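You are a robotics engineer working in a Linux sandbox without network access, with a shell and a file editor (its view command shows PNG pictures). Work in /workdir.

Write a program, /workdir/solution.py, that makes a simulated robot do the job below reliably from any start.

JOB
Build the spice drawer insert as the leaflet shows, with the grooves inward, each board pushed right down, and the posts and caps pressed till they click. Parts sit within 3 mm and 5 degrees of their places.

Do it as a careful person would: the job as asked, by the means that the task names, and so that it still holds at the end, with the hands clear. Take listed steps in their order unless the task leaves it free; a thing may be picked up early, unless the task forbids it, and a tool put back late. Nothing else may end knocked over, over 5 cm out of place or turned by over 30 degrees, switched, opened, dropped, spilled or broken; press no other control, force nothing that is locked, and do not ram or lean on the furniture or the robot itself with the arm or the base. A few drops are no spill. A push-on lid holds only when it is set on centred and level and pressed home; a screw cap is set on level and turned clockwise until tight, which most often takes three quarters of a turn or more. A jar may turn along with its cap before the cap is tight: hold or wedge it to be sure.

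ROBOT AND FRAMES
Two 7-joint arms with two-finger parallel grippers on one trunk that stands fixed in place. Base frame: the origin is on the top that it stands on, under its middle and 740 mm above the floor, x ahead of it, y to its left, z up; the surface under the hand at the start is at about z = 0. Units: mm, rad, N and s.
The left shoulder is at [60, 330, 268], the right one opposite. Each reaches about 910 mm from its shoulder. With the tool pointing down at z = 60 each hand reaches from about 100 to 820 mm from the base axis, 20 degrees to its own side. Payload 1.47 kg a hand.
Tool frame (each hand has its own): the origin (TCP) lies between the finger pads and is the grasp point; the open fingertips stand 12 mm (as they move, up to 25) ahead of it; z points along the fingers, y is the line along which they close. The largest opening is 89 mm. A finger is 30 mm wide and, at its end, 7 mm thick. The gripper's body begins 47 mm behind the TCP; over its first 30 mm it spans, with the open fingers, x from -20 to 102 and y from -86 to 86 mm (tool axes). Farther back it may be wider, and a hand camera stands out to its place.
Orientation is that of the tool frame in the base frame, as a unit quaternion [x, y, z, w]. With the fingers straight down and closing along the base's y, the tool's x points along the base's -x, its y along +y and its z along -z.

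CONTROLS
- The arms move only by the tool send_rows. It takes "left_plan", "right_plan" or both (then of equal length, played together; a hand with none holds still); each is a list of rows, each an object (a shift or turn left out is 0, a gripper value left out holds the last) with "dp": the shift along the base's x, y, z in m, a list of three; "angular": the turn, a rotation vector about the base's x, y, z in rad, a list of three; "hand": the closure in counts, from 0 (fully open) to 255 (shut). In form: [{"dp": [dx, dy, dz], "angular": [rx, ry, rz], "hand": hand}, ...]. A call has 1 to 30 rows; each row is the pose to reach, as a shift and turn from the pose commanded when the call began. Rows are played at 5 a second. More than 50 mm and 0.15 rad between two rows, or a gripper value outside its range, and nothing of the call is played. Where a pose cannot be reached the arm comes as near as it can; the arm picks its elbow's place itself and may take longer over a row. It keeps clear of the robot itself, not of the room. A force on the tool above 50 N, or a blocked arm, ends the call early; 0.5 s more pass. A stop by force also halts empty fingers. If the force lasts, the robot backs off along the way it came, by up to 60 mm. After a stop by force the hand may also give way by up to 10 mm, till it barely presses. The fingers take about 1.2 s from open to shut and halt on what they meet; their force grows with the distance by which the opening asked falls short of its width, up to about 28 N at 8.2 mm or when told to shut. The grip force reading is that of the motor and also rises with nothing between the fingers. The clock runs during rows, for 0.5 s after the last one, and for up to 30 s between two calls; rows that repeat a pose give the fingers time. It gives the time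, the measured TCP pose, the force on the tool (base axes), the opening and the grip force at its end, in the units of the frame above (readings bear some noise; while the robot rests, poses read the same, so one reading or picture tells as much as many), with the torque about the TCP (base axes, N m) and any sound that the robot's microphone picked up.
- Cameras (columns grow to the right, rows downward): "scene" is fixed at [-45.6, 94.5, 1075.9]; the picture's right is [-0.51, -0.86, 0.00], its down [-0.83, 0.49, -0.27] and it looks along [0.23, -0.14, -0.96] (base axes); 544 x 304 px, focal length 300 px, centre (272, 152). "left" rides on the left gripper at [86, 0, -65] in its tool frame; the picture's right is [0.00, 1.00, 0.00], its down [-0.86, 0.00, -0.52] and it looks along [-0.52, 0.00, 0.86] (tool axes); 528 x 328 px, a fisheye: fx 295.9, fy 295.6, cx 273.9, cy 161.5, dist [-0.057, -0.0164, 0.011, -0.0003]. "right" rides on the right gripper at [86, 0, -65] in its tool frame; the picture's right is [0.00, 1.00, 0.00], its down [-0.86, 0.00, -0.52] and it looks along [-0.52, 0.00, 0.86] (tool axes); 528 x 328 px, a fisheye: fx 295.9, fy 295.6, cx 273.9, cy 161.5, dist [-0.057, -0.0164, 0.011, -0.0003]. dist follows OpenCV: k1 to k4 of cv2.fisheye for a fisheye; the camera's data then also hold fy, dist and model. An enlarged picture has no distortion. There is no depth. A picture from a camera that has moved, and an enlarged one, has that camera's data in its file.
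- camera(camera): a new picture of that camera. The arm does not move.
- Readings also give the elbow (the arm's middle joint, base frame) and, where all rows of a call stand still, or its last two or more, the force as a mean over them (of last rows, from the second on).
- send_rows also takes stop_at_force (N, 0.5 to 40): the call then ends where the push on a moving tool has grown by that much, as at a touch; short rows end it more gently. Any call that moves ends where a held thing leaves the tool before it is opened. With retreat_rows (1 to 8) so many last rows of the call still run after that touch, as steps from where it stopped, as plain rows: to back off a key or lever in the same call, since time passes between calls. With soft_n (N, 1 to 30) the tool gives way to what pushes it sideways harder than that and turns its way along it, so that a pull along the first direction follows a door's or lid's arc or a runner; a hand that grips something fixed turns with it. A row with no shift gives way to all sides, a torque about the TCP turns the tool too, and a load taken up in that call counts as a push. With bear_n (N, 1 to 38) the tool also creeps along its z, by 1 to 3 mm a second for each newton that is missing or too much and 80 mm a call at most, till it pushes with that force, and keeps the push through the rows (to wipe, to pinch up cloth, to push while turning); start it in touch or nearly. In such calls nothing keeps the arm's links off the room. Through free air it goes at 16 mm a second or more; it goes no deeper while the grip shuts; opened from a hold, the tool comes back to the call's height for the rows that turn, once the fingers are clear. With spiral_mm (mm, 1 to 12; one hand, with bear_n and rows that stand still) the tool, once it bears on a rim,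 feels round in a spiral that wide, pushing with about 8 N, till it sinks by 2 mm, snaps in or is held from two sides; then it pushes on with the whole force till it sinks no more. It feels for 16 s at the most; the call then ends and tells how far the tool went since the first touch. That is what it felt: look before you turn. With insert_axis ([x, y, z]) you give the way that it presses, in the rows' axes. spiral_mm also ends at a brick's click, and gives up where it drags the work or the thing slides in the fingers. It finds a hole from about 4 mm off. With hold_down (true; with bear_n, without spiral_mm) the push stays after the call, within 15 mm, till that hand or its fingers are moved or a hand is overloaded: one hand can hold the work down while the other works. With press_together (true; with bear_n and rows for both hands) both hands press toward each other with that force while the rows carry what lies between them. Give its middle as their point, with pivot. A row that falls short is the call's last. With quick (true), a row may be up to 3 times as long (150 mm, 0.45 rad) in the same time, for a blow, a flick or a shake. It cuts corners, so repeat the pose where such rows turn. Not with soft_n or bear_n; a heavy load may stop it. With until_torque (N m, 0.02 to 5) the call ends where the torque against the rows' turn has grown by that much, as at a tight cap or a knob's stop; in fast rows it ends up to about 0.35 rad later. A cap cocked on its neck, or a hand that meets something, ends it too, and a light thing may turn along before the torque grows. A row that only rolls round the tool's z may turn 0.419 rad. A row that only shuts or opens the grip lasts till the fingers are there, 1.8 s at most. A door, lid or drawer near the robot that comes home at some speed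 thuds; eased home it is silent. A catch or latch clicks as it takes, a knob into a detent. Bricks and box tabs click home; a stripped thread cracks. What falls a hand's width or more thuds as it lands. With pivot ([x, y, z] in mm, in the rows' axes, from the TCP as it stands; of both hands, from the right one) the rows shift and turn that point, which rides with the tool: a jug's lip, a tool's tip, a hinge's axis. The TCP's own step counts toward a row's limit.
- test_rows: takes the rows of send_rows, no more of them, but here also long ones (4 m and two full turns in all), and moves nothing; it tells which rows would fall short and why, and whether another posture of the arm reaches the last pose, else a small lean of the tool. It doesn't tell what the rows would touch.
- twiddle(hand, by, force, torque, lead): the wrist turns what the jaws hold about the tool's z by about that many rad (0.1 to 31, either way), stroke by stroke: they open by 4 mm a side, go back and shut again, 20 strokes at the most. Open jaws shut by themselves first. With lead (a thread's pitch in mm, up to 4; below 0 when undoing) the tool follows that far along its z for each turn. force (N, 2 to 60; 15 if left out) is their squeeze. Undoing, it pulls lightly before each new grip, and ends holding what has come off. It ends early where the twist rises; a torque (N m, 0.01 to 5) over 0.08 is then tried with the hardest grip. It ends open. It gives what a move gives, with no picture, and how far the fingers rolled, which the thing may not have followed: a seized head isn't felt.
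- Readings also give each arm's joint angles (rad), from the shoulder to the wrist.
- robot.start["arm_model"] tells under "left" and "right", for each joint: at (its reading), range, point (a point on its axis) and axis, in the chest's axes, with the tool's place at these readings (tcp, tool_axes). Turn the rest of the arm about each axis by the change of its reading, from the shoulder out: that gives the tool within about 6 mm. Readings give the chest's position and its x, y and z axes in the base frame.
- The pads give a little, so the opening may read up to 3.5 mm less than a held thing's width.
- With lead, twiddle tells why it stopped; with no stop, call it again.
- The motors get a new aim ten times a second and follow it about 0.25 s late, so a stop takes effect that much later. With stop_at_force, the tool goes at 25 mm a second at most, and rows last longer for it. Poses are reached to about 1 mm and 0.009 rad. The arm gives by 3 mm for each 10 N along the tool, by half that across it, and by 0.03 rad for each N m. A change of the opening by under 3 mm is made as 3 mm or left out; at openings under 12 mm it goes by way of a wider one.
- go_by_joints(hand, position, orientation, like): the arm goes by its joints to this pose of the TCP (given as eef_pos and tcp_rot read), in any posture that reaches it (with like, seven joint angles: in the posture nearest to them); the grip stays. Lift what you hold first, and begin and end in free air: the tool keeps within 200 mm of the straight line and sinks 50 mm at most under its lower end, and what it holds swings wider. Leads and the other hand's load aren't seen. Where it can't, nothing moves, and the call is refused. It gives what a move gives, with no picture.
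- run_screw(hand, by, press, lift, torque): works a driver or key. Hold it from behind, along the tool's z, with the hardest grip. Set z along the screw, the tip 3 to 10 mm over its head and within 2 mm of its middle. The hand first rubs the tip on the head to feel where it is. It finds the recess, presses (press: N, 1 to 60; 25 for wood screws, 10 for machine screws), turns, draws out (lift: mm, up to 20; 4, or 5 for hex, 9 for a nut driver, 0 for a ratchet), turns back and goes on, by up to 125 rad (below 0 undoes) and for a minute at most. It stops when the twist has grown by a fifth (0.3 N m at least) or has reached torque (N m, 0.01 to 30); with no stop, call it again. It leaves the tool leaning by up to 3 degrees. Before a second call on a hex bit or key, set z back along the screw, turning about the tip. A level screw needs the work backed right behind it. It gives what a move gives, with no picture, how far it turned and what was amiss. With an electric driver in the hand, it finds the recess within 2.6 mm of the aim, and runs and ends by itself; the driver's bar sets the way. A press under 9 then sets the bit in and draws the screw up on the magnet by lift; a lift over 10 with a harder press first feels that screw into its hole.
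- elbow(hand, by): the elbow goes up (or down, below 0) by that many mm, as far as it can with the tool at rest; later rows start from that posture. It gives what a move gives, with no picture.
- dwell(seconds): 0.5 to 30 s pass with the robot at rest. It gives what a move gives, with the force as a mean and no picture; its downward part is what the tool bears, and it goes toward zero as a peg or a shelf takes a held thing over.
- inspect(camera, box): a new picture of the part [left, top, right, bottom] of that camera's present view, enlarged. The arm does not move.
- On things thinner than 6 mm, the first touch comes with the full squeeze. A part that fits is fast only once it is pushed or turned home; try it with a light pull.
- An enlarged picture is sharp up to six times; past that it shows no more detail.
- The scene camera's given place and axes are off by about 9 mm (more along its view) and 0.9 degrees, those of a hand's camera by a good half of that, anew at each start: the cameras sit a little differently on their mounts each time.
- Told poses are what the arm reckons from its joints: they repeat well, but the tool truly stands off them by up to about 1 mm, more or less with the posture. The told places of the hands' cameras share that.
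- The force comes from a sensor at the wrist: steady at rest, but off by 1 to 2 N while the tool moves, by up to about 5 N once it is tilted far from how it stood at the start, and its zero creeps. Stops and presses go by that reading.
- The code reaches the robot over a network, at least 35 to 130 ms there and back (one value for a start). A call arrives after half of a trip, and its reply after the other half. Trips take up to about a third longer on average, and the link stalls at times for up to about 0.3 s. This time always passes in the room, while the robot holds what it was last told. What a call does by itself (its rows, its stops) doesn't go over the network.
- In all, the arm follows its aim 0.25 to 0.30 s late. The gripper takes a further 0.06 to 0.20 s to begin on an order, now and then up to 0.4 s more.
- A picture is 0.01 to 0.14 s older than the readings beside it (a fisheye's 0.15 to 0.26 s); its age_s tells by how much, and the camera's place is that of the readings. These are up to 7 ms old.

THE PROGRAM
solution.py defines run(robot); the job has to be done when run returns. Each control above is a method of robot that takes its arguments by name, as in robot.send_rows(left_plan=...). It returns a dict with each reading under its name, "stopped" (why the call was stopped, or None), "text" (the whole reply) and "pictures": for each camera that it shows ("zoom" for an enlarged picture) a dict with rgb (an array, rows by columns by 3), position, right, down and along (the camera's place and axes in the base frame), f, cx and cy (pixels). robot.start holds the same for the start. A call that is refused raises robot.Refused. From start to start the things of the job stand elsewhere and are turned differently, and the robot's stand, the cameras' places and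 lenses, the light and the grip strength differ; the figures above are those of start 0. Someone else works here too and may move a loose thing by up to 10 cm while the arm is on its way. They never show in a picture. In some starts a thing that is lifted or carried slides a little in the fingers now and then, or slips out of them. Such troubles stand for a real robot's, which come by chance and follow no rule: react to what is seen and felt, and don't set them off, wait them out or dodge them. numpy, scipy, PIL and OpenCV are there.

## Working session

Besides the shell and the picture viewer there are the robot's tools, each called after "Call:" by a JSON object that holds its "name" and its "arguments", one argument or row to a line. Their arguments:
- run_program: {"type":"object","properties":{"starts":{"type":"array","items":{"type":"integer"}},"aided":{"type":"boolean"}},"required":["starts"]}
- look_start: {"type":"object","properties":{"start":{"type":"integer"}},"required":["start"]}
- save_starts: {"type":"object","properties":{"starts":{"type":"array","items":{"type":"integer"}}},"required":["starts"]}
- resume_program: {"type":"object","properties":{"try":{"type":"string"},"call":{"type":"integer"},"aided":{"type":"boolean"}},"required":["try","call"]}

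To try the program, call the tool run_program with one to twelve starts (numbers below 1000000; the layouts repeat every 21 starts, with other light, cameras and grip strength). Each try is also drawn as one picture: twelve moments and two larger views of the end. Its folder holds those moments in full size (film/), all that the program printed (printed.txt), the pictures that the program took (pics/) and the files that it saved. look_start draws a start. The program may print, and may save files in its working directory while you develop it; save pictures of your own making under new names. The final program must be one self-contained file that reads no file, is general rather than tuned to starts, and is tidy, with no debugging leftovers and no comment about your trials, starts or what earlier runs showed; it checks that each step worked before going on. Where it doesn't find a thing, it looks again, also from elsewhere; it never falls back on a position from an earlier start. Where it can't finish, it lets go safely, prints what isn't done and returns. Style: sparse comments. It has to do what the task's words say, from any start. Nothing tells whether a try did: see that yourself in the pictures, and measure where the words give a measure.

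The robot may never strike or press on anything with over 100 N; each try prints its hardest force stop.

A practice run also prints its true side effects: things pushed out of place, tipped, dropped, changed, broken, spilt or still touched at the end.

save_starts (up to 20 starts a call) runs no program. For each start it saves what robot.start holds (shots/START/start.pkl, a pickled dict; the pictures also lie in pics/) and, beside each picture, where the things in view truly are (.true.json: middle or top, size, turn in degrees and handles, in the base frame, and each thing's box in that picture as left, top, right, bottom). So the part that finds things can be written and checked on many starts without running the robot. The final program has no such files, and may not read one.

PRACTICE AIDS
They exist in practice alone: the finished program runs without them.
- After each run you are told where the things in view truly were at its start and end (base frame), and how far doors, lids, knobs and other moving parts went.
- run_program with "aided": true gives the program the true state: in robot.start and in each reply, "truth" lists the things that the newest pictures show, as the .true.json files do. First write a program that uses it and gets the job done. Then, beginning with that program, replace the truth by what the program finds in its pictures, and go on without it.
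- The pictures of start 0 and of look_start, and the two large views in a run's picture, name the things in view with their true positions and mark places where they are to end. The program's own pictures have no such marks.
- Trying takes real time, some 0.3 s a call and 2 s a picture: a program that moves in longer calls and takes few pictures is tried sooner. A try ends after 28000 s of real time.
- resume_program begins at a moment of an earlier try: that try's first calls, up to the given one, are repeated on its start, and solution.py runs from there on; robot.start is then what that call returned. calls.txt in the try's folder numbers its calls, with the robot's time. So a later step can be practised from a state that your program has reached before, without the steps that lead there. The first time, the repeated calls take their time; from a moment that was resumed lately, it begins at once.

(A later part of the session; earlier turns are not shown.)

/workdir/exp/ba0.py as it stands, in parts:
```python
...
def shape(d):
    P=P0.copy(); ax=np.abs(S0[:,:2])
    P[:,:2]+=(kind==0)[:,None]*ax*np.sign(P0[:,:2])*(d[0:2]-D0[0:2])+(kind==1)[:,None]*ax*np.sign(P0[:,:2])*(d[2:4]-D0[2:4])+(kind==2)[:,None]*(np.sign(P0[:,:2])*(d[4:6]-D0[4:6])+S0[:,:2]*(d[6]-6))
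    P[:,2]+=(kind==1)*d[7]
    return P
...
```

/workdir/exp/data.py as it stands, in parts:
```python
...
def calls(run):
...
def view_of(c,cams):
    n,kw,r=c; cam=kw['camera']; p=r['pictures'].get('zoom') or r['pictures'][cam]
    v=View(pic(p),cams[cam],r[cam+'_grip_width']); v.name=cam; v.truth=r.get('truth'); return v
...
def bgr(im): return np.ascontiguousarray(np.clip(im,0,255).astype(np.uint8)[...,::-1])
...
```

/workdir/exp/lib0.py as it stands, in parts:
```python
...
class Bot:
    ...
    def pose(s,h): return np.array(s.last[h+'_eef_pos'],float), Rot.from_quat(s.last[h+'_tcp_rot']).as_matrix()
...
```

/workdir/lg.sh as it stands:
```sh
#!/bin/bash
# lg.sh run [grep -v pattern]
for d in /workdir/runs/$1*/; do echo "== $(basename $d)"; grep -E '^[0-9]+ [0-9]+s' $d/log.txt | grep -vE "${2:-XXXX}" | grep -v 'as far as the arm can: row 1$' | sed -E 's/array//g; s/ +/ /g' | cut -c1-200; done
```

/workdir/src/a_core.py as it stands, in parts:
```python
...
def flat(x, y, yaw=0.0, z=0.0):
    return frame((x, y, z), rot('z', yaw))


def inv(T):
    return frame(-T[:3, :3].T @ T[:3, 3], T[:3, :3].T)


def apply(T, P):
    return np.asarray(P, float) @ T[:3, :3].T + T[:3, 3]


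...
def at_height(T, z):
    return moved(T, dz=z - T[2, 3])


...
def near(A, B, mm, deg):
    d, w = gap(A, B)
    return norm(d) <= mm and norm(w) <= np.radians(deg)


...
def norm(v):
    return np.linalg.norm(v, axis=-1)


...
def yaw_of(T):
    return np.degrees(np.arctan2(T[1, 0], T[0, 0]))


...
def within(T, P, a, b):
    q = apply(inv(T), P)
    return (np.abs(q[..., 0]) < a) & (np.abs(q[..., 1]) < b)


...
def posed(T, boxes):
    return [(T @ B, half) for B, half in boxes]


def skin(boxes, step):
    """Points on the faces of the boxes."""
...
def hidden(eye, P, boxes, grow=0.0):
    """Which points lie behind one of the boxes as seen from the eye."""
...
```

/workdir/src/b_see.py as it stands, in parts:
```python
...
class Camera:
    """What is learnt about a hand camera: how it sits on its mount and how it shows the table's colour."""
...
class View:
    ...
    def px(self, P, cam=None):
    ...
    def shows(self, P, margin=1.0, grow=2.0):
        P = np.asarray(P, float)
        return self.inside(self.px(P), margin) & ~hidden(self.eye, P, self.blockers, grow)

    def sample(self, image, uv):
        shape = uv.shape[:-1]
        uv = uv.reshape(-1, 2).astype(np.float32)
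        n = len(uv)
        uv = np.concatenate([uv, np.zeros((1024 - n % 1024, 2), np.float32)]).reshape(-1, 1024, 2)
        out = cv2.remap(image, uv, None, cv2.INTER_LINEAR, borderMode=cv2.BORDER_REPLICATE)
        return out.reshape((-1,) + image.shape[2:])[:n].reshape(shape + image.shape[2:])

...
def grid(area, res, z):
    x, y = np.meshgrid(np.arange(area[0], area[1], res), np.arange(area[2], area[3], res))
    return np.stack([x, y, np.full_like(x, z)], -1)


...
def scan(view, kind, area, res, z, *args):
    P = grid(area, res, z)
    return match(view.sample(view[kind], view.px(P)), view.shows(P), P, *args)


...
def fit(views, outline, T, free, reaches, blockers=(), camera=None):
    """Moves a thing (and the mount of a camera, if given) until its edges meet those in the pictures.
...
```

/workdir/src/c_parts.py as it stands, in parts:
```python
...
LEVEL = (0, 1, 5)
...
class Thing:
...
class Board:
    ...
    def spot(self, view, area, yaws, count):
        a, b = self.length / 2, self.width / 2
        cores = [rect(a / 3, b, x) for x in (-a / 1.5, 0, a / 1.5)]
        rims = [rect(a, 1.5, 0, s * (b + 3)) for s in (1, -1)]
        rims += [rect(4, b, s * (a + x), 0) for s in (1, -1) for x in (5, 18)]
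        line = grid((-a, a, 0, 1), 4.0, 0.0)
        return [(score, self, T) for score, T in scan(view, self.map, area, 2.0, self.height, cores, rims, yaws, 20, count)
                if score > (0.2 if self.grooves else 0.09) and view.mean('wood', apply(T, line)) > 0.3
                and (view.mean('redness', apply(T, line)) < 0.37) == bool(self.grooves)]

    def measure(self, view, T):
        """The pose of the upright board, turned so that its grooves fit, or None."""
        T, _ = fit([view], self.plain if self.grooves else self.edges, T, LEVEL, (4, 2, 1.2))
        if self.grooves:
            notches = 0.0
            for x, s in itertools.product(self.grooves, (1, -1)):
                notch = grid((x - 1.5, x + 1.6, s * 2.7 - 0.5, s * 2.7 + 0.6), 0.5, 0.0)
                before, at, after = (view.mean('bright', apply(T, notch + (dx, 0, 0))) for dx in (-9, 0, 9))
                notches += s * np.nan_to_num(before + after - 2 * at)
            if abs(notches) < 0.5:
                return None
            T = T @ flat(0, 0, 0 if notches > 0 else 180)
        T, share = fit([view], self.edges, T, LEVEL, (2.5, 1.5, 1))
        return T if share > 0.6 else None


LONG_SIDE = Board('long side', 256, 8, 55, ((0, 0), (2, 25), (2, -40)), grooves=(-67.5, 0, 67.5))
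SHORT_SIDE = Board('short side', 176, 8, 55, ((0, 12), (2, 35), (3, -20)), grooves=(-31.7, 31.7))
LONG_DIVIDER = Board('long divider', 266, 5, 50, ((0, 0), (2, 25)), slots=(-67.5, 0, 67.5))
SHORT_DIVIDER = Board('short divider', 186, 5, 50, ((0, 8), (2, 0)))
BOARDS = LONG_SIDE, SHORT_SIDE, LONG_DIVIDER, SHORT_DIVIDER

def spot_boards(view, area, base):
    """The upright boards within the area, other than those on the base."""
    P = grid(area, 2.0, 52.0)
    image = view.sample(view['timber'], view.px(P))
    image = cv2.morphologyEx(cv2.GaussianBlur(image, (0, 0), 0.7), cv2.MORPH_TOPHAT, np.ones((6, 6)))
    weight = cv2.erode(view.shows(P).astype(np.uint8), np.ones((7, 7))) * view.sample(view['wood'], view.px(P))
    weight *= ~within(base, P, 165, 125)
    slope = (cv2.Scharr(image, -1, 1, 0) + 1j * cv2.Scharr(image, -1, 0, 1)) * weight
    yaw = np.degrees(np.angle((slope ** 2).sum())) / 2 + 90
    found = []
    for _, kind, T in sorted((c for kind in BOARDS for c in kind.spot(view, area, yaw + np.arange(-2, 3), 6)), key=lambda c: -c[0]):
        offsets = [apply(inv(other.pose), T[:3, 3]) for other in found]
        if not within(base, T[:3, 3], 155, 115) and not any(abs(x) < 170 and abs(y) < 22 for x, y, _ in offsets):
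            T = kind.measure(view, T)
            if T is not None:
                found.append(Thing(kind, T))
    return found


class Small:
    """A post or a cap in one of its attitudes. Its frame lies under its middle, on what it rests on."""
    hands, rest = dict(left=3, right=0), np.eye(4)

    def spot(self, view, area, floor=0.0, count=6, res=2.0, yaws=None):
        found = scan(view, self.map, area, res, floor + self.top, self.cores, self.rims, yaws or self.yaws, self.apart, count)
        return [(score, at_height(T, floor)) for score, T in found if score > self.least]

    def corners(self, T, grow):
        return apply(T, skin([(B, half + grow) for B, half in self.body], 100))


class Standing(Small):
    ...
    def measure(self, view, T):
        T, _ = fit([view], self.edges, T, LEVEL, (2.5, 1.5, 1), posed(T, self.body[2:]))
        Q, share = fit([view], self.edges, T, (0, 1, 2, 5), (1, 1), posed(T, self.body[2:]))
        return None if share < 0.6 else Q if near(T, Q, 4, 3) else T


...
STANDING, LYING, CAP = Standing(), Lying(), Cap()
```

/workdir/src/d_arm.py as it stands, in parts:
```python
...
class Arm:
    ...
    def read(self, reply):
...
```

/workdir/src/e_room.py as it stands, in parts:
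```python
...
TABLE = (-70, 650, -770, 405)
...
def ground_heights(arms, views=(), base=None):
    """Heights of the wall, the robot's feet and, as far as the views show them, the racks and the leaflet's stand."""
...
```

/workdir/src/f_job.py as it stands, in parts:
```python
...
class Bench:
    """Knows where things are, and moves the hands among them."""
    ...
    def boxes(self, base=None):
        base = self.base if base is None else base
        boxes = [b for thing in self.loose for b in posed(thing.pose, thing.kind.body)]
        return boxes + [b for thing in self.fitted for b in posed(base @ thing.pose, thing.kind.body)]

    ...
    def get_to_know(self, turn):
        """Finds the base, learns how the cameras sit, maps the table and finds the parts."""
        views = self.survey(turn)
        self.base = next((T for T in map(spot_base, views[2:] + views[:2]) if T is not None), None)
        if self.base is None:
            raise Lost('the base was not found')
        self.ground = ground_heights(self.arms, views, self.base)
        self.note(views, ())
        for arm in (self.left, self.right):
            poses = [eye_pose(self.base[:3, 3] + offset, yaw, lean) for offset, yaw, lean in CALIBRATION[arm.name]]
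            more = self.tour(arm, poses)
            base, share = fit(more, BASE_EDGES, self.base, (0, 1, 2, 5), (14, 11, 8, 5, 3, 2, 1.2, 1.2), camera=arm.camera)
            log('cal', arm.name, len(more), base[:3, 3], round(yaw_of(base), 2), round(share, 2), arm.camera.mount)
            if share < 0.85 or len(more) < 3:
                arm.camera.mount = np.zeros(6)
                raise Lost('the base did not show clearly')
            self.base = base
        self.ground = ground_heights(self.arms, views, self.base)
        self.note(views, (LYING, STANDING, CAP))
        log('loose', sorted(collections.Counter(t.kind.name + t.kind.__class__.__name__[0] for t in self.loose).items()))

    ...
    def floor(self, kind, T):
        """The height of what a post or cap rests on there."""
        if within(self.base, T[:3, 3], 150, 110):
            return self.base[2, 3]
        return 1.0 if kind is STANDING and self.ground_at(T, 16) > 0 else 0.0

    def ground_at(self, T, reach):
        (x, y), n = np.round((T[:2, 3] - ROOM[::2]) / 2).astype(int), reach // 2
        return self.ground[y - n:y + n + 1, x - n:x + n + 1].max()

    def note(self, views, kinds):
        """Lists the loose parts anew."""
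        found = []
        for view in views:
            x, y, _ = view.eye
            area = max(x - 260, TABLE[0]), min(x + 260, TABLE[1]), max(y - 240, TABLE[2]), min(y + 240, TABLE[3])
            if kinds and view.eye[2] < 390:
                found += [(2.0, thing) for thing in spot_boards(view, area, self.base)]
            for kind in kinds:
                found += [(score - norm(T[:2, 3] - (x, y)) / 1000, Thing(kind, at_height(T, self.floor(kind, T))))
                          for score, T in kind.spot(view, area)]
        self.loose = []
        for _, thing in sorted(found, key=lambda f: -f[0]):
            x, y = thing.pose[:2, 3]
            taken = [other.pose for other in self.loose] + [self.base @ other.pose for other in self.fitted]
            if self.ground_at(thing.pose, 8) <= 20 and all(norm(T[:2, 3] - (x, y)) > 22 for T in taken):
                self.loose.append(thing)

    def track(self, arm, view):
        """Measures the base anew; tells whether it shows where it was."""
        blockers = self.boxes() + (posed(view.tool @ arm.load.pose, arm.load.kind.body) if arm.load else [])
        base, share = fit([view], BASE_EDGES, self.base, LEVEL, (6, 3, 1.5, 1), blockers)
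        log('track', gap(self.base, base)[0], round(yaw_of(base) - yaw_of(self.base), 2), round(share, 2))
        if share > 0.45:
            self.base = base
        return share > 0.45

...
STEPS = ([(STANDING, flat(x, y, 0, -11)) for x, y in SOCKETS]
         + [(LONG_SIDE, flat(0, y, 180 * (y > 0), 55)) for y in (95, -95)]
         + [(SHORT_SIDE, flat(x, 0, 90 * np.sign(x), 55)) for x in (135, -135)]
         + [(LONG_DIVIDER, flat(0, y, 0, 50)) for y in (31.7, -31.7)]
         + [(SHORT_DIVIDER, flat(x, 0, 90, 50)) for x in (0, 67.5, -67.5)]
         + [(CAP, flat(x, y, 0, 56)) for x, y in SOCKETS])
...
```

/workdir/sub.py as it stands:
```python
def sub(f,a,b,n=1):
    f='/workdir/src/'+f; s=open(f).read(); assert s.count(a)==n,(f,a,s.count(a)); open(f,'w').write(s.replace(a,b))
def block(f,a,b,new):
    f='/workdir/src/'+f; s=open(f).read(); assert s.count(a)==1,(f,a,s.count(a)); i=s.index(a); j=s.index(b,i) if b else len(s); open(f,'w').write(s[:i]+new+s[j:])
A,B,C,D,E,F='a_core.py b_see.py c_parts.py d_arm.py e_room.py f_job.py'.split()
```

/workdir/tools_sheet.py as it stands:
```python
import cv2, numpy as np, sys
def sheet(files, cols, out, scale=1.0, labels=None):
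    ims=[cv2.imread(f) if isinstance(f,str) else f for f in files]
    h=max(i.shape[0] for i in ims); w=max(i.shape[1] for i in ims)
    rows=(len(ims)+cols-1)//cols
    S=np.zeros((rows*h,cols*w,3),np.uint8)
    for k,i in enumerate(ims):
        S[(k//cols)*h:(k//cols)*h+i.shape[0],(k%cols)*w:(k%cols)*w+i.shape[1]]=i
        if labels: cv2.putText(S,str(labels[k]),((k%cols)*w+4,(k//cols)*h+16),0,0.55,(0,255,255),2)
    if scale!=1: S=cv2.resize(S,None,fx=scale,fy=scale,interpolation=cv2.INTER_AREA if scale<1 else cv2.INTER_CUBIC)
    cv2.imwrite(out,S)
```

```bash
cd /workdir; ./lg.sh 031 'track|held|in hand|align' | cut -d' ' -f1,3- | cut -c1-100 | head -150
```

```text
==
363 STEP 4 long side
365 plan right long side 0 [0. 3.1 0.6] [310. 20.] [-180. -0.] [-90. -0.]
374 grip long side 8.0 [-0.48 0.17 0.18] [ 0. -0.4 0.6]
387 INJECT [-0.22 -0.52 0.23 0. 1.88 1.43]
395 probe 1 [ -1.2 0. 0. 6. -12. ]
396 abut [ 0. 0. 0. 6. -12.] [ 2.5 0.09 -0.89]
402 probe -1 [-1.2 0. 0. 6. 0. ]
403 lower -2.0 [ 0.3 0. -1.1] [-0.01 0.05 -0.03] False
403 RESULT long side ok -2.0 16
416 INJECT [-2.38 -2.1 0.18 -0. 3.85 5.75]
422 rests 1 [ -1.2 0. 0. 1.2 -12. ] 2.3 0.3
425 probe 1 [ -1.2 1. 0. 6. -12. ]
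428 abut [ 2.4 1. 0. 6. -12. ] [ 2.6 -0.12 -0.69]
434 probe -1 [1.2 1. 0. 6. 0. ]
435 lower -1.9 [ 0.8 0. -1.4] [-0.03 0.02 -0.08] False
435 RESULT long side ok -1.9 19
448 INJECT [-0.02 2. 0.63 -0. 2.87 6.27]
454 rests 1 [ -1.2 0. 0. 1.2 -12. ] 3.7 -0.0
455 rests 1 [ -1.2 1. 0. 1.2 -12. ] 2.2 0.1
456 rests 1 [ -1.2 -1. 0. 1.2 -12. ] 3.5 -0.0
457 rests 1 [ -1.2 2. 0. 1.2 -12. ] 2.1 0.0
460 rests 1 [ -1.2 -2. 0. 6. -12. ] 1.5 -0.0
461 rests 1 [ -1.2 3. 0. 6. -12. ] 3.4 0.2
463 probe 1 [ -1.2 -3. 0. 8.4 -12. ]
463 abut [ -1.2 -3. 0. 8.4 -12. ] [ 1.8 0.08 -1.2 ]
465 rests -1 [-2.4 -3. 0. 8.4 -9.6] 3.9 0.6
470 probe -1 [-2.4 -3. 1. 8.4 0. ]
471 lower -2.4 [ 0.2 0.6 -1.1] [ 0. 0.03 -0.03] False
471 RESULT long side ok -2.4 23
481 INJECT [-0.2 -0.43 -0.87 0. 2.32 -7.65]
489 probe 1 [ -1.2 0. 0. 6. -12. ]
489 abut [ -1.2 0. 0. 6. -12. ] [ 2. -0.3 -1.09]
491 rests -1 [-2.4 0. 0. 6. -9.6] 1.4 0.7
492 rests -1 [-2.4 0. 1. 6. -9.6] 2.3 0.7
497 probe -1 [-2.4 0. -1. 6. 0. ]
498 lower -2.5 [ 0. 0.3 -1.4] [-0.05 0.01 -0.03] False
498 RESULT long side ok -2.5 17
503 lower 6.9 [0.1 0.1 1.1] [ 0.02 -0.12 -0.05] False
504 press 69.0 [0.8 0.7 3.8] False
505 press 69.0 [-1.9 -0.1 9.3] False
506 press 69.0 [-3. -0.4 11.6] False
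506 levelled 0.9
524 probe 1 [ -1.2 0. 0. 6. -12. ]
526 abut [ 1.2 0. 0. 6. -12. ] [ 2.7 0.38 -0.7 ]
532 probe -1 [0. 0. 0. 6. 0.]
533 lower 0.2 [-0.1 0. -0.1] [0.03 0.01 0.02] False
534 press 69.0 [-2.1 -1.6 5.8] False
535 press 69.0 [-4.9 -3.5 12.3] False
538 STEP 5 long side
540 plan right long side 0 [0. 0.6 1. ] [309. 55.] [-180. -0.] [90. -0.]
549 grip long side 8.0 [-0.25 -0.43 -0.08] [ 0.2 0. -0.5]
559 INJECT [-0.12 1.73 -0.75 -0. -6.04 -0.84]
567 probe 1 [ -1.2 0. 0. 6. -12. ]
571 abut [ 3.6 0. 0. 6. -12. ] [ 2.99 0.39 -1.12]
574 rests -1 [ 2.4 0. 0. 6. -7.2] 1.6 -0.3
575 rests -1 [ 2.4 0. 1. 6. -7.2] 1.8 -0.2
579 probe -1 [ 2.4 0. -1. 6. 0. ]
580 lower -0.8 [ 3.2 0. -0.3] [-0.01 -0.01 0. ] False
580 RESULT long side ok -0.8 21
590 INJECT [ 0.39 -1.63 0.61 -0. -5.77 5.11]
597 rests 1 [ -1.2 0. 0. 3.6 -12. ] 2.1 0.0
599 probe 1 [ -1.2 1. 0. 6. -12. ]
602 abut [ 2.4 1. 0. 6. -12. ] [ 2.59 -0.43 -0.72]
608 probe -1 [1.2 1. 0. 6. 0. ]
609 lower -1.2 [ 0.2 -2.3 -0.1] [-0.02 0.06 0. ] False
609 RESULT long side ok -1.2 19
619 INJECT [-1.69 -1.38 -0.62 0. -2.21 2.1 ]
627 probe 1 [ -1.2 0. 0. 6. -12. ]
628 abut [ 0. 0. 0. 6. -12.] [ 3.29 -0.33 -1.21]
631 rests -1 [-1.2 0. 0. 6. -7.2] 1.8 -0.1
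632 rests -1 [-1.2 0. 1. 6. -7.2] 1.5 -0.5
634 rests -1 [-1.2 0. -1. 6. -4.8] 3.0 -0.1
635 rests -1 [-1.2 0. 2. 6. -4.8] 1.9 -0.3
637 rests -1 [-1.2 0. -2. 6. -2.4] 3.5 -0.5
638 rests -1 [-1.2 0. 3. 6. -2.4] 2.1 -0.5
639 rests -1 [-1.2 0. -3. 6. -2.4] 1.6 -0.4
640 rests -1 [-1.2 0. 4. 6. -2.4] 1.8 -0.4
642 rests -1 [-1.2 0. -4. 6. 0. ] 3.0 0.3
646 rests 1 [ 0.8 0. 0. 1.2 -12. ] 1.4 0.0
647 rests 1 [ 0.8 1. 0. 1.2 -12. ] 1.4 -0.1
648 rests 1 [ 0.8 -1. 0. 1.2 -12. ] 1.8 -0.0
651 probe 1 [ 0.8 2. 0. 6. -12. ]
654 abut [ 4.4 2. 0. 6. -12. ] [ 2.1 0.18 -0.4 ]
660 probe -1 [3.2 2. 0. 6. 0. ]
661 lower -0.9 [ 2.8 -0.5 -0.2] [ 0.02 -0.04 0.02] False
661 RESULT long side ok -0.9 42
671 INJECT [ 1.71 0.66 -0.77 -0. 0.68 -3.4 ]
679 probe 1 [ -1.2 0. 0. 6. -12. ]
681 abut [ 1.2 0. 0. 6. -12. ] [ 1.8 -0.11 -0.6 ]
687 probe -1 [0. 0. 0. 6. 0.]
688 lower -1.6 [ 1.8 -0.5 -0.5] [-0.09 0. 0.14] False
688 RESULT long side ok -1.6 17
706 probe 1 [ -1.2 0. 0. 6. -12. ]
706 abut [ -1.2 0. 0. 6. -12. ] [ 1.9 0.09 -1.3 ]
711 rests -1 [-2.4 0. 0. 6. -2.4] 1.9 -0.3
713 rests -1 [-2.4 0. 1. 6. 0. ] 3.8 -0.5
714 rests -1 [-2.4 0. -1. 6. 0. ] 3.5 -0.2
716 rests -1 [-2.4 0. 2. 6. 2.4] 3.3 0.4
717 rests -1 [-2.4 0. -2. 6. 2.4] 3.3 -0.2
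718 rests -1 [-2.4 0. 3. 6. 2.4] 3.2 -0.3
719 rests -1 [-2.4 0. -3. 6. 2.4] 2.5 -0.3
720 rests -1 [-2.4 0. 4. 6. 2.4] 1.9 -0.2
721 rests -1 [-2.4 0. -4. 6. 2.4] 1.5 -0.4
727 probe 1 [ -0.4 0. 0. 6. -12. ]
730 abut [ 3.2 0. 0. 6. -12. ] [ 2.5 0.19 -1.4 ]
736 probe -1 [2. 0. 0. 6. 0.]
737 lower 0.5 [-0.2 -0.2 1.6] [-0.26 0.1 -0.05] False
738 press 68.3 [-1.1 -0.7 5.1] False
739 press 68.3 [-1.3 -1.6 8.7] False
740 press 68.4 [-2.7 -2.4 11. ] False
741 press 68.3 [-3.9 -2.8 13.7] False
744 STEP 6 short side
746 plan right short side 0 [0. 3.7 0.1] [ 287. -380.] [-180. -0.] [-180. -0.]
755 grip short side 8.0 [0.24 0.12 0.07] [ 0.6 0.5 -0.3]
765 INJECT [ 0.73 1.71 -0.32 0. 1.37 7.64]
770 rests 1 [ -1.2 0. 0. -1.2 -12. ] 1.5 -0.4
772 rests 1 [ -1.2 1. 0. 1.2 -12. ] 3.8 0.1
773 rests 1 [ -1.2 -1. 0. 1.2 -12. ] 4.2 -0.4
774 rests 1 [ -1.2 2. 0. 1.2 -12. ] 3.2 0.1
775 rests 1 [ -1.2 -2. 0. 1.2 -12. ] 2.9 -0.3
776 rests 1 [ -1.2 3. 0. 1.2 -12. ] 2.2 -0.0
779 probe 1 [ -1.2 -3. 0. 6. -12. ]
780 abut [ 0. -3. 0. 6. -12.] [ 2.71 0.26 -0.8 ]
786 probe -1 [-1.2 -3. 0. 6. 0. ]
787 lower -1.4 [0.7 0.6 0.3] [-0.06 0.13 -0.23] False
787 RESULT short side ok -1.4 22
797 INJECT [ 1.1 0.67 -0.18 0. -7.62 -7.66]
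804 rests 1 [ -1.2 0. 0. 3.6 -12. ] 3.0 0.2
805 rests 1 [ -1.2 1. 0. 3.6 -12. ] 2.8 0.4
807 probe 1 [ -1.2 -1. 0. 6. -12. ]
809 abut [ 1.2 -1. 0. 6. -12. ] [ 2.39 0.39 -0.92]
812 rests -1 [ 0. -1. 0. 6. -7.2] 1.6 -0.1
813 rests -1 [ 0. -1. 1. 6. -7.2] 2.2 -0.2
814 rests -1 [ 0. -1. -1. 6. -7.2] 1.3 -0.2
815 rests -1 [ 0. -1. 2. 6. -7.2] 4.3 -0.8
819 probe -1 [ 0. -1. -2. 6. 0.]
820 lower -1.3 [2.7 0.5 0.3] [-0.01 0.01 -0.01] False
820 RESULT short side ok -1.3 23
830 INJECT [-0.24 0.68 -0.12 0. 4.55 -0.47]
837 rests 1 [ -1.2 0. 0. 3.6 -12. ] 4.2 -0.1
838 rests 1 [ -1.2 1. 0. 3.6 -12. ] 3.0 0.6
839 rests 1 [ -1.2 -1. 0. 3.6 -12. ] 1.8 0.4
840 rests 1 [ -1.2 2. 0. 3.6 -12. ] 3.6 0.3
842 probe 1 [ -1.2 -2. 0. 6. -12. ]
844 abut [ 1.2 -2. 0. 6. -12. ] [ 2.5 0.17 -0.29]
850 probe -1 [ 0. -2. 0. 6. 0.]
851 lower -1.5 [1. 3.2 1.3] [ 0.08 0.03 -0.07] False
851 RESULT short side ok -1.5 21
861 INJECT [-2.42 1.45 0.31 0. -1.25 -1.66]
```

View /workdir/runs/031_start11/film.png

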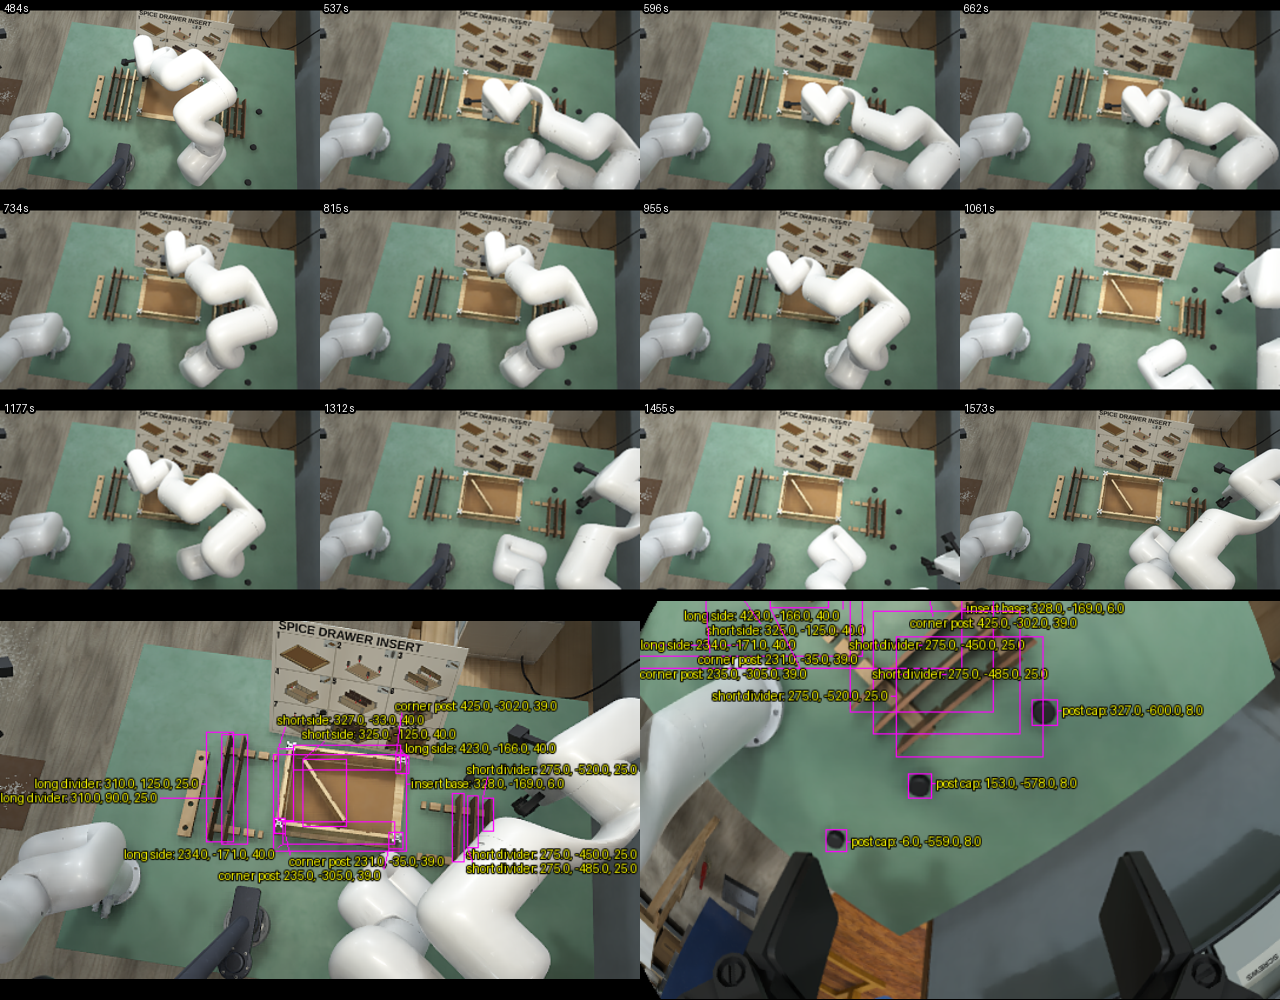

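```bash
cd /workdir; ./lg.sh 031 'track|in hand|align' | awk '$1>=861' | cut -d' ' -f1,3- | cut -c1-100 | grep -vE 'probe|lower -' | head -75
```

```text
==
861 held short side [-1 0 -1] yaw 0 tilt 2
861 INJECT [-2.42 1.45 0.31 0. -1.25 -1.66]
868 rests 1 [ -1.2 0. 0. 3.6 -12. ] 1.6 0.6
869 rests 1 [ -1.2 1. 0. 3.6 -12. ] 1.5 -0.3
871 rests 1 [ -1.2 -1. 0. 6. -12. ] 2.2 0.1
872 rests 1 [ -1.2 2. 0. 6. -12. ] 3.5 0.0
878 abut [ 3.6 -2. 0. 8.4 -12. ] [ 2.4 0.47 -0.3 ]
881 rests -1 [ 2.4 -2. 0. 8.4 -7.2] 2.1 0.6
882 rests -1 [ 2.4 -2. 1. 8.4 -7.2] 4.7 -0.2
883 rests -1 [ 2.4 -2. -1. 8.4 -7.2] 4.1 -1.5
884 rests -1 [ 2.4 -2. 2. 8.4 -7.2] 5.0 0.0
889 RESULT short side ok -2.1 28
893 STOP stopped in row 10 (right hand): the held thing left the tool; the commanded pose is now the
893 SETBACK a short side slipped out of the fingers
928 base [-0.02 1.77 0. ] 0.1 [0.9]
928 loose [('capC', 4), ('long dividerB', 1), ('short dividerB', 3), ('short sideB', 1)]
928 STEP 6 short side
930 plan right short side 0 [0. 3.4 1.6] [ 287. -414.] [-180. -0.] [ 1. -0.]
939 grip short side 8.0 [-0.16 -0.27 0.1 ] [ 0.2 0. -0.3]
952 held short side [-1 0 4] yaw 0 tilt 2
956 held short side [ 0 -1 4] yaw 0 tilt 2
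959 held short side [-1 -1 4] yaw 0 tilt 2
969 abut [ 1.2 0. 0. 6. -12. ] [ 2.41 0.57 -0.1 ]
976 lower 5.0 [0. 0.7 0.8] [ 0. -0.09 0.02] False
977 lower 4.9 [0.2 0.5 0.9] [ 0. -0.11 0. ] False
978 lower 4.8 [0.4 0.7 0.5] [-0.02 -0.07 0.01] False
979 press 72.4 [0.7 1.2 2.1] False
980 press 72.4 [-1. -1.7 8.8] False
981 press 72.4 [-2.4 -1.1 11. ] False
982 press 72.4 [-4. -2.6 15.8] False
985 STEP 7 short side
990 lower 0.3 [-0.2 0.5 1.3] [-0.05 0.07 -0.01] False
991 press 90.8 [-2.1 -0.1 7. ] False
992 press 90.9 [-3.5 -0.9 9.6] False
993 press 90.9 [-3.6 -2. 16.3] False
994 press 90.7 [-5.8 -3.4 24.8] False
994 home short side 0.1 24.8 False
995 STEP 7 short side
995 SETBACK no short side can be taken
1029 base [-0.28 0.17 0. ] 0.1 [0.92]
1029 loose [('capC', 4), ('short dividerB', 5)]
1029 STEP 7 short side
1029 SETBACK no short side can be taken
1063 base [-0.03 -0.11 0. ] -0.0 [0.94]
1063 loose [('capC', 4), ('long dividerB', 2), ('short dividerB', 3)]
1063 STEP 7 short side
1063 SETBACK no short side can be taken
1067 skipped view [150. 212.47 325.92] 0
1093 base [-0.33 0.12 0. ] 0.0 [0.92]
1093 loose [('capC', 4), ('long dividerB', 2), ('short dividerB', 3)]
1093 STEP 7 short side
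1093 SETBACK no short side can be taken
1127 base [0.19 0. 0. ] -0.1 [0.94]
1127 loose [('capC', 4), ('short dividerB', 4)]
1127 STEP 7 short side
1127 SETBACK no short side can be taken
1131 skipped view [159.11 211.68 325.92] 0
1157 base [ 0.11 -0.03 0. ] 0.2 [0.91]
1157 loose [('capC', 4), ('short dividerB', 4)]
1157 STEP 7 short side
1157 SETBACK no short side can be taken
1191 base [-0.06 0.13 0. ] -0.1 [0.98]
1191 loose [('capC', 4), ('long dividerB', 2), ('short dividerB', 3)]
1191 STEP 7 short side
1191 SETBACK no short side can be taken
1225 base [-0.05 -0.12 0. ] -0.0 [0.94]
1225 loose [('capC', 4), ('short dividerB', 5)]
1225 STEP 7 short side
1225 SETBACK no short side can be taken
1225 TROUBLE no short side can be taken
1229 real 1557 s, cpu 135 s
```

```bash
cd /workdir; cat > exp/stock.py <<'E'
# helpers: the survey views of each stock-taking in a run
exec(open('/workdir/exp/data.py').read())
def log(*a,data=None): pass
def stocks(run):
    cs=calls(run); out=[]
    cams={'left':Camera(),'right':Camera()}
    f=open(run+'/data.pkl','rb'); d=pickle.load(f)
    for k,(m,t) in d[3].items(): cams[k].mount,cams[k].table=m,t
    for l in open(run+'/log.txt'):
        w=l.split()
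        if len(w)>2 and w[2]=='loose':
            n=int(w[0]); idx=[k for k in range(n,0,-1) if cs[k][0]=='camera' and isinstance(cs[k][2],dict)]
            if n<100: idx=[k for k in range(1,n) if cs[k][0]=='camera'][:7]
            else: idx=sorted(k for k in idx[:7] if k>n-45)
            views=[view_of(cs[k],cams) for k in idx]
            truth={}
            for v in views:
                for t in v.truth or []: truth[t['name'],tuple(np.round(np.array(t['centre'])/8))]=t
            out.append((n,views,list(truth.values())))
    return out
def true_base(truth):
    t=next(t for t in truth if t['name']=='insert base'); return flat(*t['centre'][:2],t['yaw'],11.6)
E
cat > tmp/e2.py <<'E'
exec(open('/workdir/exp/stock.py').read())
S=stocks('runs/031_start11')
n,views,truth=S[1]; base=true_base(truth); print(n,len(views))
ims=[]
for view in views:
    x,y,_=view.eye
    area = max(x - 260, TABLE[0]), min(x + 260, TABLE[1]), max(y - 240, TABLE[2]), min(y + 240, TABLE[3])
    print(view.eye,[(t.kind.name,t.pose[:2,3].round(),round(yaw_of(t.pose))) for t in spot_boards(view,area,base)])
    ims.append(bgr(view.rgb))
cv2.imwrite('tmp/s.png',np.hstack(ims[2:5]))
E
python tmp/e2.py
```

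```text
1029 7
[147.4  164.11 421.23] []
[435.78 193.13 421.79] []
[ 311.39 -186.41  435.21] []
[336.39  67.79 365.52] [('short divider', array([284., 125.]), -180), ('short divider', array([349.,  90.]), -180)]
[ 300.89 -451.41  345.21] [('short divider', array([ 275., -484.]), -180), ('short divider', array([ 276., -519.]), -180), ('short divider', array([ 275., -450.]), -180)]
[ 440.41 -516.52  396.89] [('short divider', array([ 305., -519.]), -180)]
[ 134.56 -592.03  394.92] []
```

View /workdir/tmp/s.png

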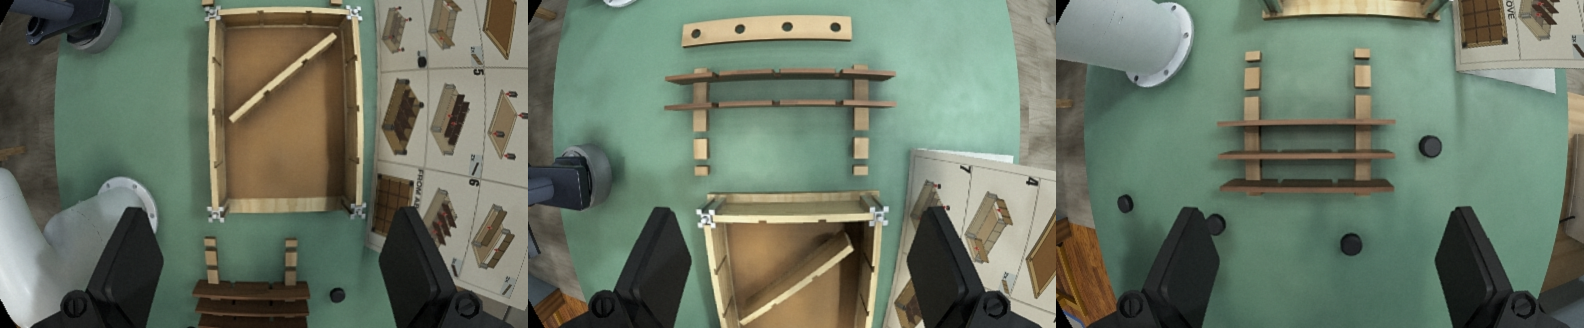

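```bash
cd /workdir; cat > tmp/e3.py <<'E'
exec(open('/workdir/exp/stock.py').read())
S=stocks('runs/031_start11')
n,views,truth=S[1]; base=true_base(truth)
view=views[3]; x,y,_=view.eye
area = max(x - 260, TABLE[0]), min(x + 260, TABLE[1]), max(y - 240, TABLE[2]), min(y + 240, TABLE[3])
for kind in (LONG_DIVIDER,SHORT_DIVIDER):
    for sc,_,T in kind.spot(view,area,np.arange(-2,3),6):
        Q,share=fit([view],kind.edges,T,LEVEL,(4,2,1.2)); Q,share=fit([view],kind.edges,Q,LEVEL,(2.5,1.5,1))
        print(kind.name,round(sc,2),T[:2,3],round(yaw_of(T)),Q[:2,3],round(share,2))
P = grid(area, 2.0, 52.0)
image = view.sample(view['timber'], view.px(P))
image = cv2.morphologyEx(cv2.GaussianBlur(image, (0, 0), 0.7), cv2.MORPH_TOPHAT, np.ones((6, 6)))
weight = cv2.erode(view.shows(P).astype(np.uint8), np.ones((7, 7))) * view.sample(view['wood'], view.px(P))
weight *= ~within(base, P, 165, 125)
slope = (cv2.Scharr(image, -1, 1, 0) + 1j * cv2.Scharr(image, -1, 0, 1)) * weight
print(np.degrees(np.angle((slope ** 2).sum())) / 2 + 90)
# colour statistics
rows=collections.defaultdict(list)
for r in sorted(glob.glob('runs/029_start*')):
    n,views,truth=stocks(r)[0]; base=true_base(truth)
    for v in views[2:5]:
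        rel=np.log((cv2.GaussianBlur(v.rgb,(0,0),0.7)+2)/v.camera.table).astype(np.float32)
        lev=np.median(rel[...,1][v['table']>0.8])
        def add(name,P):
            P=P[v.shows(P)&(norm(v.px(P)-v.c)<200)]
            if len(P)>3:
                c=np.median(v.sample(rel,v.px(P)),0); rows[name].append([c[0]-c[1],c[1]-c[2],c[1]-lev])
        add('cork',apply(base,grid((-100,100,-70,70),10.,0.).reshape(-1,3)))
        add('rim',apply(base,np.r_[grid((-100,100,99,100),5.,0.).reshape(-1,3),grid((-100,100,-99,-98),5.,0.).reshape(-1,3)]))
        for t in truth:
            k=next((k for k in BOARDS if k.name==t['name']),None)
            if k:
                T=flat(*t['centre'][:2],t['yaw'],k.height); e=apply(inv(T),v.eye); nm=k.name.split()[1]
                if abs(e[1])<120: add(nm+' top',apply(T,grid((-55,-40,0,1),2.,0.).reshape(-1,3)))
                if abs(e[1])>70: add(nm+' face',apply(T,grid((-55,-40,0,1),2.,-15.).reshape(-1,3)+(0,np.sign(e[1])*k.width/2,0)))
for k,v in rows.items(): v=np.array(v); print(k,len(v),np.percentile(v,5,0),np.median(v,0),np.percentile(v,95,0))
E
python tmp/e3.py
```

```text
long divider 0.23 [310.39 125.79] 0 [309.36 125.16] 0.94
long divider 0.22 [310.39  89.79] 0 [309.4  90.2] 0.96
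long divider 0.11 [330.39  89.79] 2 [328.71  90.2 ] 0.75
short divider 0.11 [346.39  89.79] -2 [349.38  90.28] 0.94
short divider 0.09 [306.39 125.79] -2 [307.47 125.14] 0.85
176.39206
cork 25 [ 0.45  0.21 -0.18] [ 0.48  0.22 -0.06] [0.49 0.24 0.02]
rim 27 [0.3  0.06 0.16] [0.34 0.08 0.37] [0.36 0.12 0.56]
side face 25 [ 0.31  0.12 -0.73] [ 0.35  0.17 -0.64] [ 0.38  0.21 -0.05]
divider face 41 [ 0.39  0.13 -1.7 ] [ 0.55  0.24 -1.38] [ 0.61  0.31 -0.98]
side top 48 [0.27 0.04 0.26] [0.33 0.06 0.47] [0.35 0.11 0.57]
divider top 60 [ 0.4   0.   -0.42] [ 0.46  0.05 -0.25] [ 0.52  0.09 -0.11]
```

```bash
cd /workdir; cat > tmp/ed.py <<'E'
from sub import *
block(C,'def spot_boards(','class Small:','''def ridge_turns(view, area, known):
    """The directions in which the longest narrow strips of wood run, other than the known boxes."""
    P = grid(area, 2.0, 52.0)
    image = view.sample(view['timber'], view.px(P))
    image = cv2.morphologyEx(cv2.GaussianBlur(image, (0, 0), 0.7), cv2.MORPH_TOPHAT, np.ones((6, 6)))
    free = cv2.erode((view.shows(P) & ~hidden(view.eye, P, known, 2)).astype(np.uint8), np.ones((5, 5)))
    image = np.minimum(image, 0.3) * free * view.sample(view['wood'], view.px(P))
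    size, scores = int(norm(image.shape)), []
    for yaw in range(180):
        M = cv2.getRotationMatrix2D((image.shape[1] / 2, image.shape[0] / 2), yaw, 1)
        M[:, 2] += (size - np.array(image.shape[::-1])) / 2
        scores.append(cv2.blur(cv2.warpAffine(image, M, (size, size)), (80, 1)).max())
    peaks = [yaw for yaw in range(180) if scores[yaw] >= max(0.06, *np.take(scores, range(yaw - 6, yaw + 7), mode='wrap'))]
    return sorted(peaks, key=lambda yaw: -scores[yaw])[:3]


def spot_boards(view, area, known, kinds):
    """Upright boards within the area, as (score, thing)."""
    found = []
    for yaw, kind in itertools.product(ridge_turns(view, area, known), kinds):
        for score, T in kind.spot(view, area, yaw + np.arange(-1, 2), 4):
            T = kind.measure(view, T)
            if T is not None:
                found.append((1 + score + kind.length / 1000, Thing(kind, T)))
    return found


''')
sub(C,"return [(score, self, T) for score, T in scan(","return [(score, T) for score, T in scan(")
sub(C,'''        return T if share > 0.6 else None


LONG_SIDE''','''        return T if share > 0.6 and self.ends_show(view, T) else None

    def ends_show(self, view, T):
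        """Whether the top's colour stops where the board should end."""
        a, steps = self.length / 2, []
        for s in (1, -1):
            P = apply(T, [(s * (a + x), 0, 0) for x in (-10, -7, -4, 3, 14, 18)])
            if view.shows(P, 3).all():
                colours = view.sample(view['colour'], view.px(P))
                steps.append(norm(colours[3:] - np.median(colours[:3], 0)).min())
        log('ends', np.round(steps, 2))
        return min(steps, default=0) > 0.12


LONG_SIDE''')
block(F,'    def note(self','    def track(self','''    def note(self, views, small=True):
        """Lists the loose parts anew; boards that are found in their old places come first."""
        found, known = [], [b for thing in self.fitted for b in posed(self.base @ thing.pose, thing.kind.body)]
        wanted = collections.Counter(kind.name for kind, _ in STEPS[len(self.fitted):])
        for view in views:
            x, y, _ = view.eye
            area = max(x - 260, TABLE[0]), min(x + 260, TABLE[1]), max(y - 240, TABLE[2]), min(y + 240, TABLE[3])
            for thing in self.loose:
                T = thing.kind.measure(view, thing.pose) if thing.kind in BOARDS else None
                if T is not None and near(T, thing.pose, 3, 2):
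                    found.append((4, thing))
            found += spot_boards(view, area, known, [kind for kind in BOARDS if wanted[kind.name]])
            for kind in (LYING, STANDING, CAP):
                found += [(score - norm(T[:2, 3] - (x, y)) / 1000, Thing(kind, at_height(T, self.floor(kind, T))))
                          for score, T in kind.spot(view, area)]
        self.loose = []
        for _, thing in sorted(found, key=lambda f: -f[0]):
            taken = known + [b for other in self.loose for b in posed(other.pose, other.kind.body)]
            P = skin(posed(thing.pose, [(B, half * 0.7) for B, half in thing.kind.body]), 8)
            if (wanted[thing.kind.name] > 0 or thing.kind not in BOARDS) and self.ground_at(thing.pose, 8) <= 20 and not any(
                    within(B, P, half[0] + 3, half[1] + 3).any() for B, half in taken):
                wanted[thing.kind.name] -= 1
                self.loose.append(thing)

''')
sub(F,"def note(self, views, small=True)","def note(self, views)")
sub(F,"        self.note(views, ())\n","")
sub(F,"self.note(views, (LYING, STANDING, CAP))","self.note(views)",2)
sub(F,'''        self.ground = ground_heights(self.arms, views, self.base)
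        for arm in (self.left''','''        self.ground, self.loose = ground_heights(self.arms, views, self.base), []
        for arm in (self.left''')
E
python tmp/ed.py
cat > tmp/e4.py <<'E'
exec(open('/workdir/exp/stock.py').read())
from multiprocessing import Pool
cv2.setNumThreads(1)
def one(r):
    out=[]
    try: S=stocks(r)
    except Exception as e: return [f'{r} {e!r}']
    for n,views,truth in S[:4]:
        b=Bench.__new__(Bench); b.base=true_base(truth); b.loose=[]
        class A: pass
        arms=[A(),A()]; arms[0].shoulder=np.array([60,330,268]); arms[1].shoulder=np.array([60,-330,268])
        b.ground=ground_heights(arms,S[0][1],true_base(S[0][2]))
        step=0
        for l in open(r+'/log.txt'):
            w=l.split()
            if len(w)>3 and w[2]=='STEP' and int(w[0])<=n: step=int(w[3])
        b.fitted=[]
        for k,T in STEPS[:step]:
            b.fitted.append(Thing(k,T))
        def cost(base): return sum(min(norm(np.array(t['centre'][:2])-(base@f.pose)[:2,3]) for t in truth if t['name'].endswith(f.kind.name)) for f in b.fitted)
        b.base=min((b.base,b.base@flat(0,0,180)),key=cost)
        t0=time.time(); b.note(views); dt=time.time()-t0
        left=[t for t in truth if t['name']!='insert base' and not any(t['name'].endswith(f.kind.name) and norm(np.array(t['centre'][:2])-(b.base@f.pose)[:2,3])<8 for f in b.fitted)]
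        ok=lambda t,th: t['name'].endswith(th.kind.name) and norm(np.array(t['centre'][:2])-th.pose[:2,3])<(4 if th.kind in BOARDS else 12)
        miss=[(t['name'],t['centre'],t['tilt']) for t in left if not any(ok(t,th) for th in b.loose)]
        false=[(th.kind.name,th.pose[:2,3].round().tolist()) for th in b.loose if not any(ok(t,th) for t in left)]
        out.append(f'{r[5:]} {n} {dt:.0f}s n={len(b.loose)} miss {miss} false {false}')
    return out
with Pool(8) as p:
    for o in p.imap(one,[r for a in sys.argv[1:] for r in sorted(glob.glob('runs/'+a))]): print('\n'.join(o),flush=True)
E
nproc; python tmp/e4.py '029_*' '031*' 2>&1 | cut -c1-260
```

```text
2
029_start1 82 136s n=16 miss [('short divider', [325.0, -520.0, 25.0], 0)] false [('post', [574.0, 126.0]), ('cap', [510.0, -541.0])]
029_start1 249 133s n=15 miss [] false [('post', [572.0, 126.0]), ('cap', [510.0, -542.0])]
029_start1 838 39s n=4 miss [('post cap', [302.0, -331.0, 77.0], 0)] false [('cap', [298.0, -358.0]), ('cap', [235.0, -97.0])]
029_start10 81 136s n=16 miss [('short divider', [275.0, -450.0, 25.0], 0)] false [('post', [553.0, 136.0]), ('cap', [368.0, -603.0])]
029_start11 87 134s n=16 miss [('short divider', [275.0, -520.0, 25.0], 0)] false [('cap', [420.0, -478.0])]
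029_start11 314 132s n=13 miss [('short divider', [275.0, -520.0, 25.0], 0)] false [('cap', [422.0, -477.0])]
029_start12 88 132s n=17 miss [] false [('cap', [461.0, -475.0])]
029_start12 224 134s n=15 miss [('short side', [325.0, -415.0, 28.0], 0)] false [('cap', [461.0, -476.0])]
029_start2 81 135s n=16 miss [('short divider', [275.0, -450.0, 25.0], 0)] false [('cap', [399.0, -582.0])]
029_start3 88 137s n=16 miss [('short divider', [275.0, -520.0, 25.0], 0), ('spice insert leaflet', [546.0, -225.0, 133.0], 0)] false [('cap', [252.0, -688.0])]
029_start3 823 54s n=4 miss [('post cap', [404.0, -310.0, 77.0], 0)] false [('cap', [252.0, -688.0]), ('cap', [421.0, -335.0]), ('cap', [197.0, -361.0]), ('cap', [191.0, -305.0])]
029_start4 87 135s n=16 miss [('short divider', [275.0, -450.0, 25.0], 0)] false []
029_start4 356 130s n=13 miss [('short divider', [275.0, -520.0, 25.0], 0)] false []
029_start5 82 136s n=15 miss [('long side', [310.0, 55.0, 28.0], 0), ('short divider', [275.0, -520.0, 25.0], 0)] false [('cap', [444.0, -533.0])]
029_start5 132 113s n=15 miss [('long side', [310.0, 55.0, 28.0], 0), ('short divider', [275.0, -520.0, 25.0], 0)] false [('cap', [444.0, -534.0])]
029_start5 182 86s n=14 miss [('long side', [310.0, 55.0, 28.0], 0), ('long divider', [310.0, 90.0, 25.0], 0), ('short divider', [275.0, -520.0, 25.0], 0)] false [('cap', [445.0, -534.0])]
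029_start5 261 51s n=14 miss [('long side', [310.0, 55.0, 28.0], 0), ('long divider', [310.0, 90.0, 25.0], 0), ('short divider', [275.0, -520.0, 25.0], 0), ('corner post', [199.0, 260.0, 11.0], 90)] false [('cap', [445.0, -534.0])]
029_start6 82 130s n=17 miss [] false [('post', [407.0, 308.0]), ('cap', [548.0, -568.0])]
029_start7 82 131s n=15 miss [('long side', [310.0, 20.0, 28.0], 0), ('short divider', [275.0, -520.0, 25.0], 0)] false [('post', [346.0, 255.0]), ('cap', [364.0, -637.0])]
029_start7 174 79s n=16 miss [('short divider', [275.0, -520.0, 25.0], 0)] false [('post', [345.0, 254.0]), ('cap', [365.0, -638.0])]
029_start7 238 48s n=15 miss [('long side', [310.0, 20.0, 28.0], 0), ('short divider', [275.0, -520.0, 25.0], 0)] false [('post', [345.0, 255.0]), ('cap', [364.0, -639.0])]
029_start7 298 31s n=14 miss [('short divider', [275.0, -520.0, 25.0], 0), ('corner post', [7.0, 148.0, 11.0], 90), ('corner post', [196.0, 312.0, 11.0], 90)] false [('post', [343.0, 255.0]), ('cap', [364.0, -639.0])]
029_start8 84 114s n=16 miss [('short divider', [275.0, -520.0, 25.0], 0), ('spice insert leaflet', [533.0, -235.0, 133.0], 0)] false [('cap', [480.0, -594.0])]
029_start9 82 81s n=16 miss [('short divider', [275.0, -520.0, 25.0], 0)] false [('post', [506.0, 183.0]), ('cap', [476.0, -516.0])]
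031_start11 928 70s n=10 miss [('short side', [325.0, -125.0, 40.0], 0)] false [('cap', [420.0, -478.0])]
031_start11 1029 41s n=9 miss [('short side', [325.0, -125.0, 40.0], 0)] false [('cap', [421.0, -477.0])]
031_start11 1063 29s n=9 miss [('short side', [325.0, -125.0, 40.0], 0)] false [('cap', [422.0, -477.0])]
031_start11 1093 24s n=9 miss [('short side', [325.0, -125.0, 40.0], 0)] false [('cap', [421.0, -476.0])]
```

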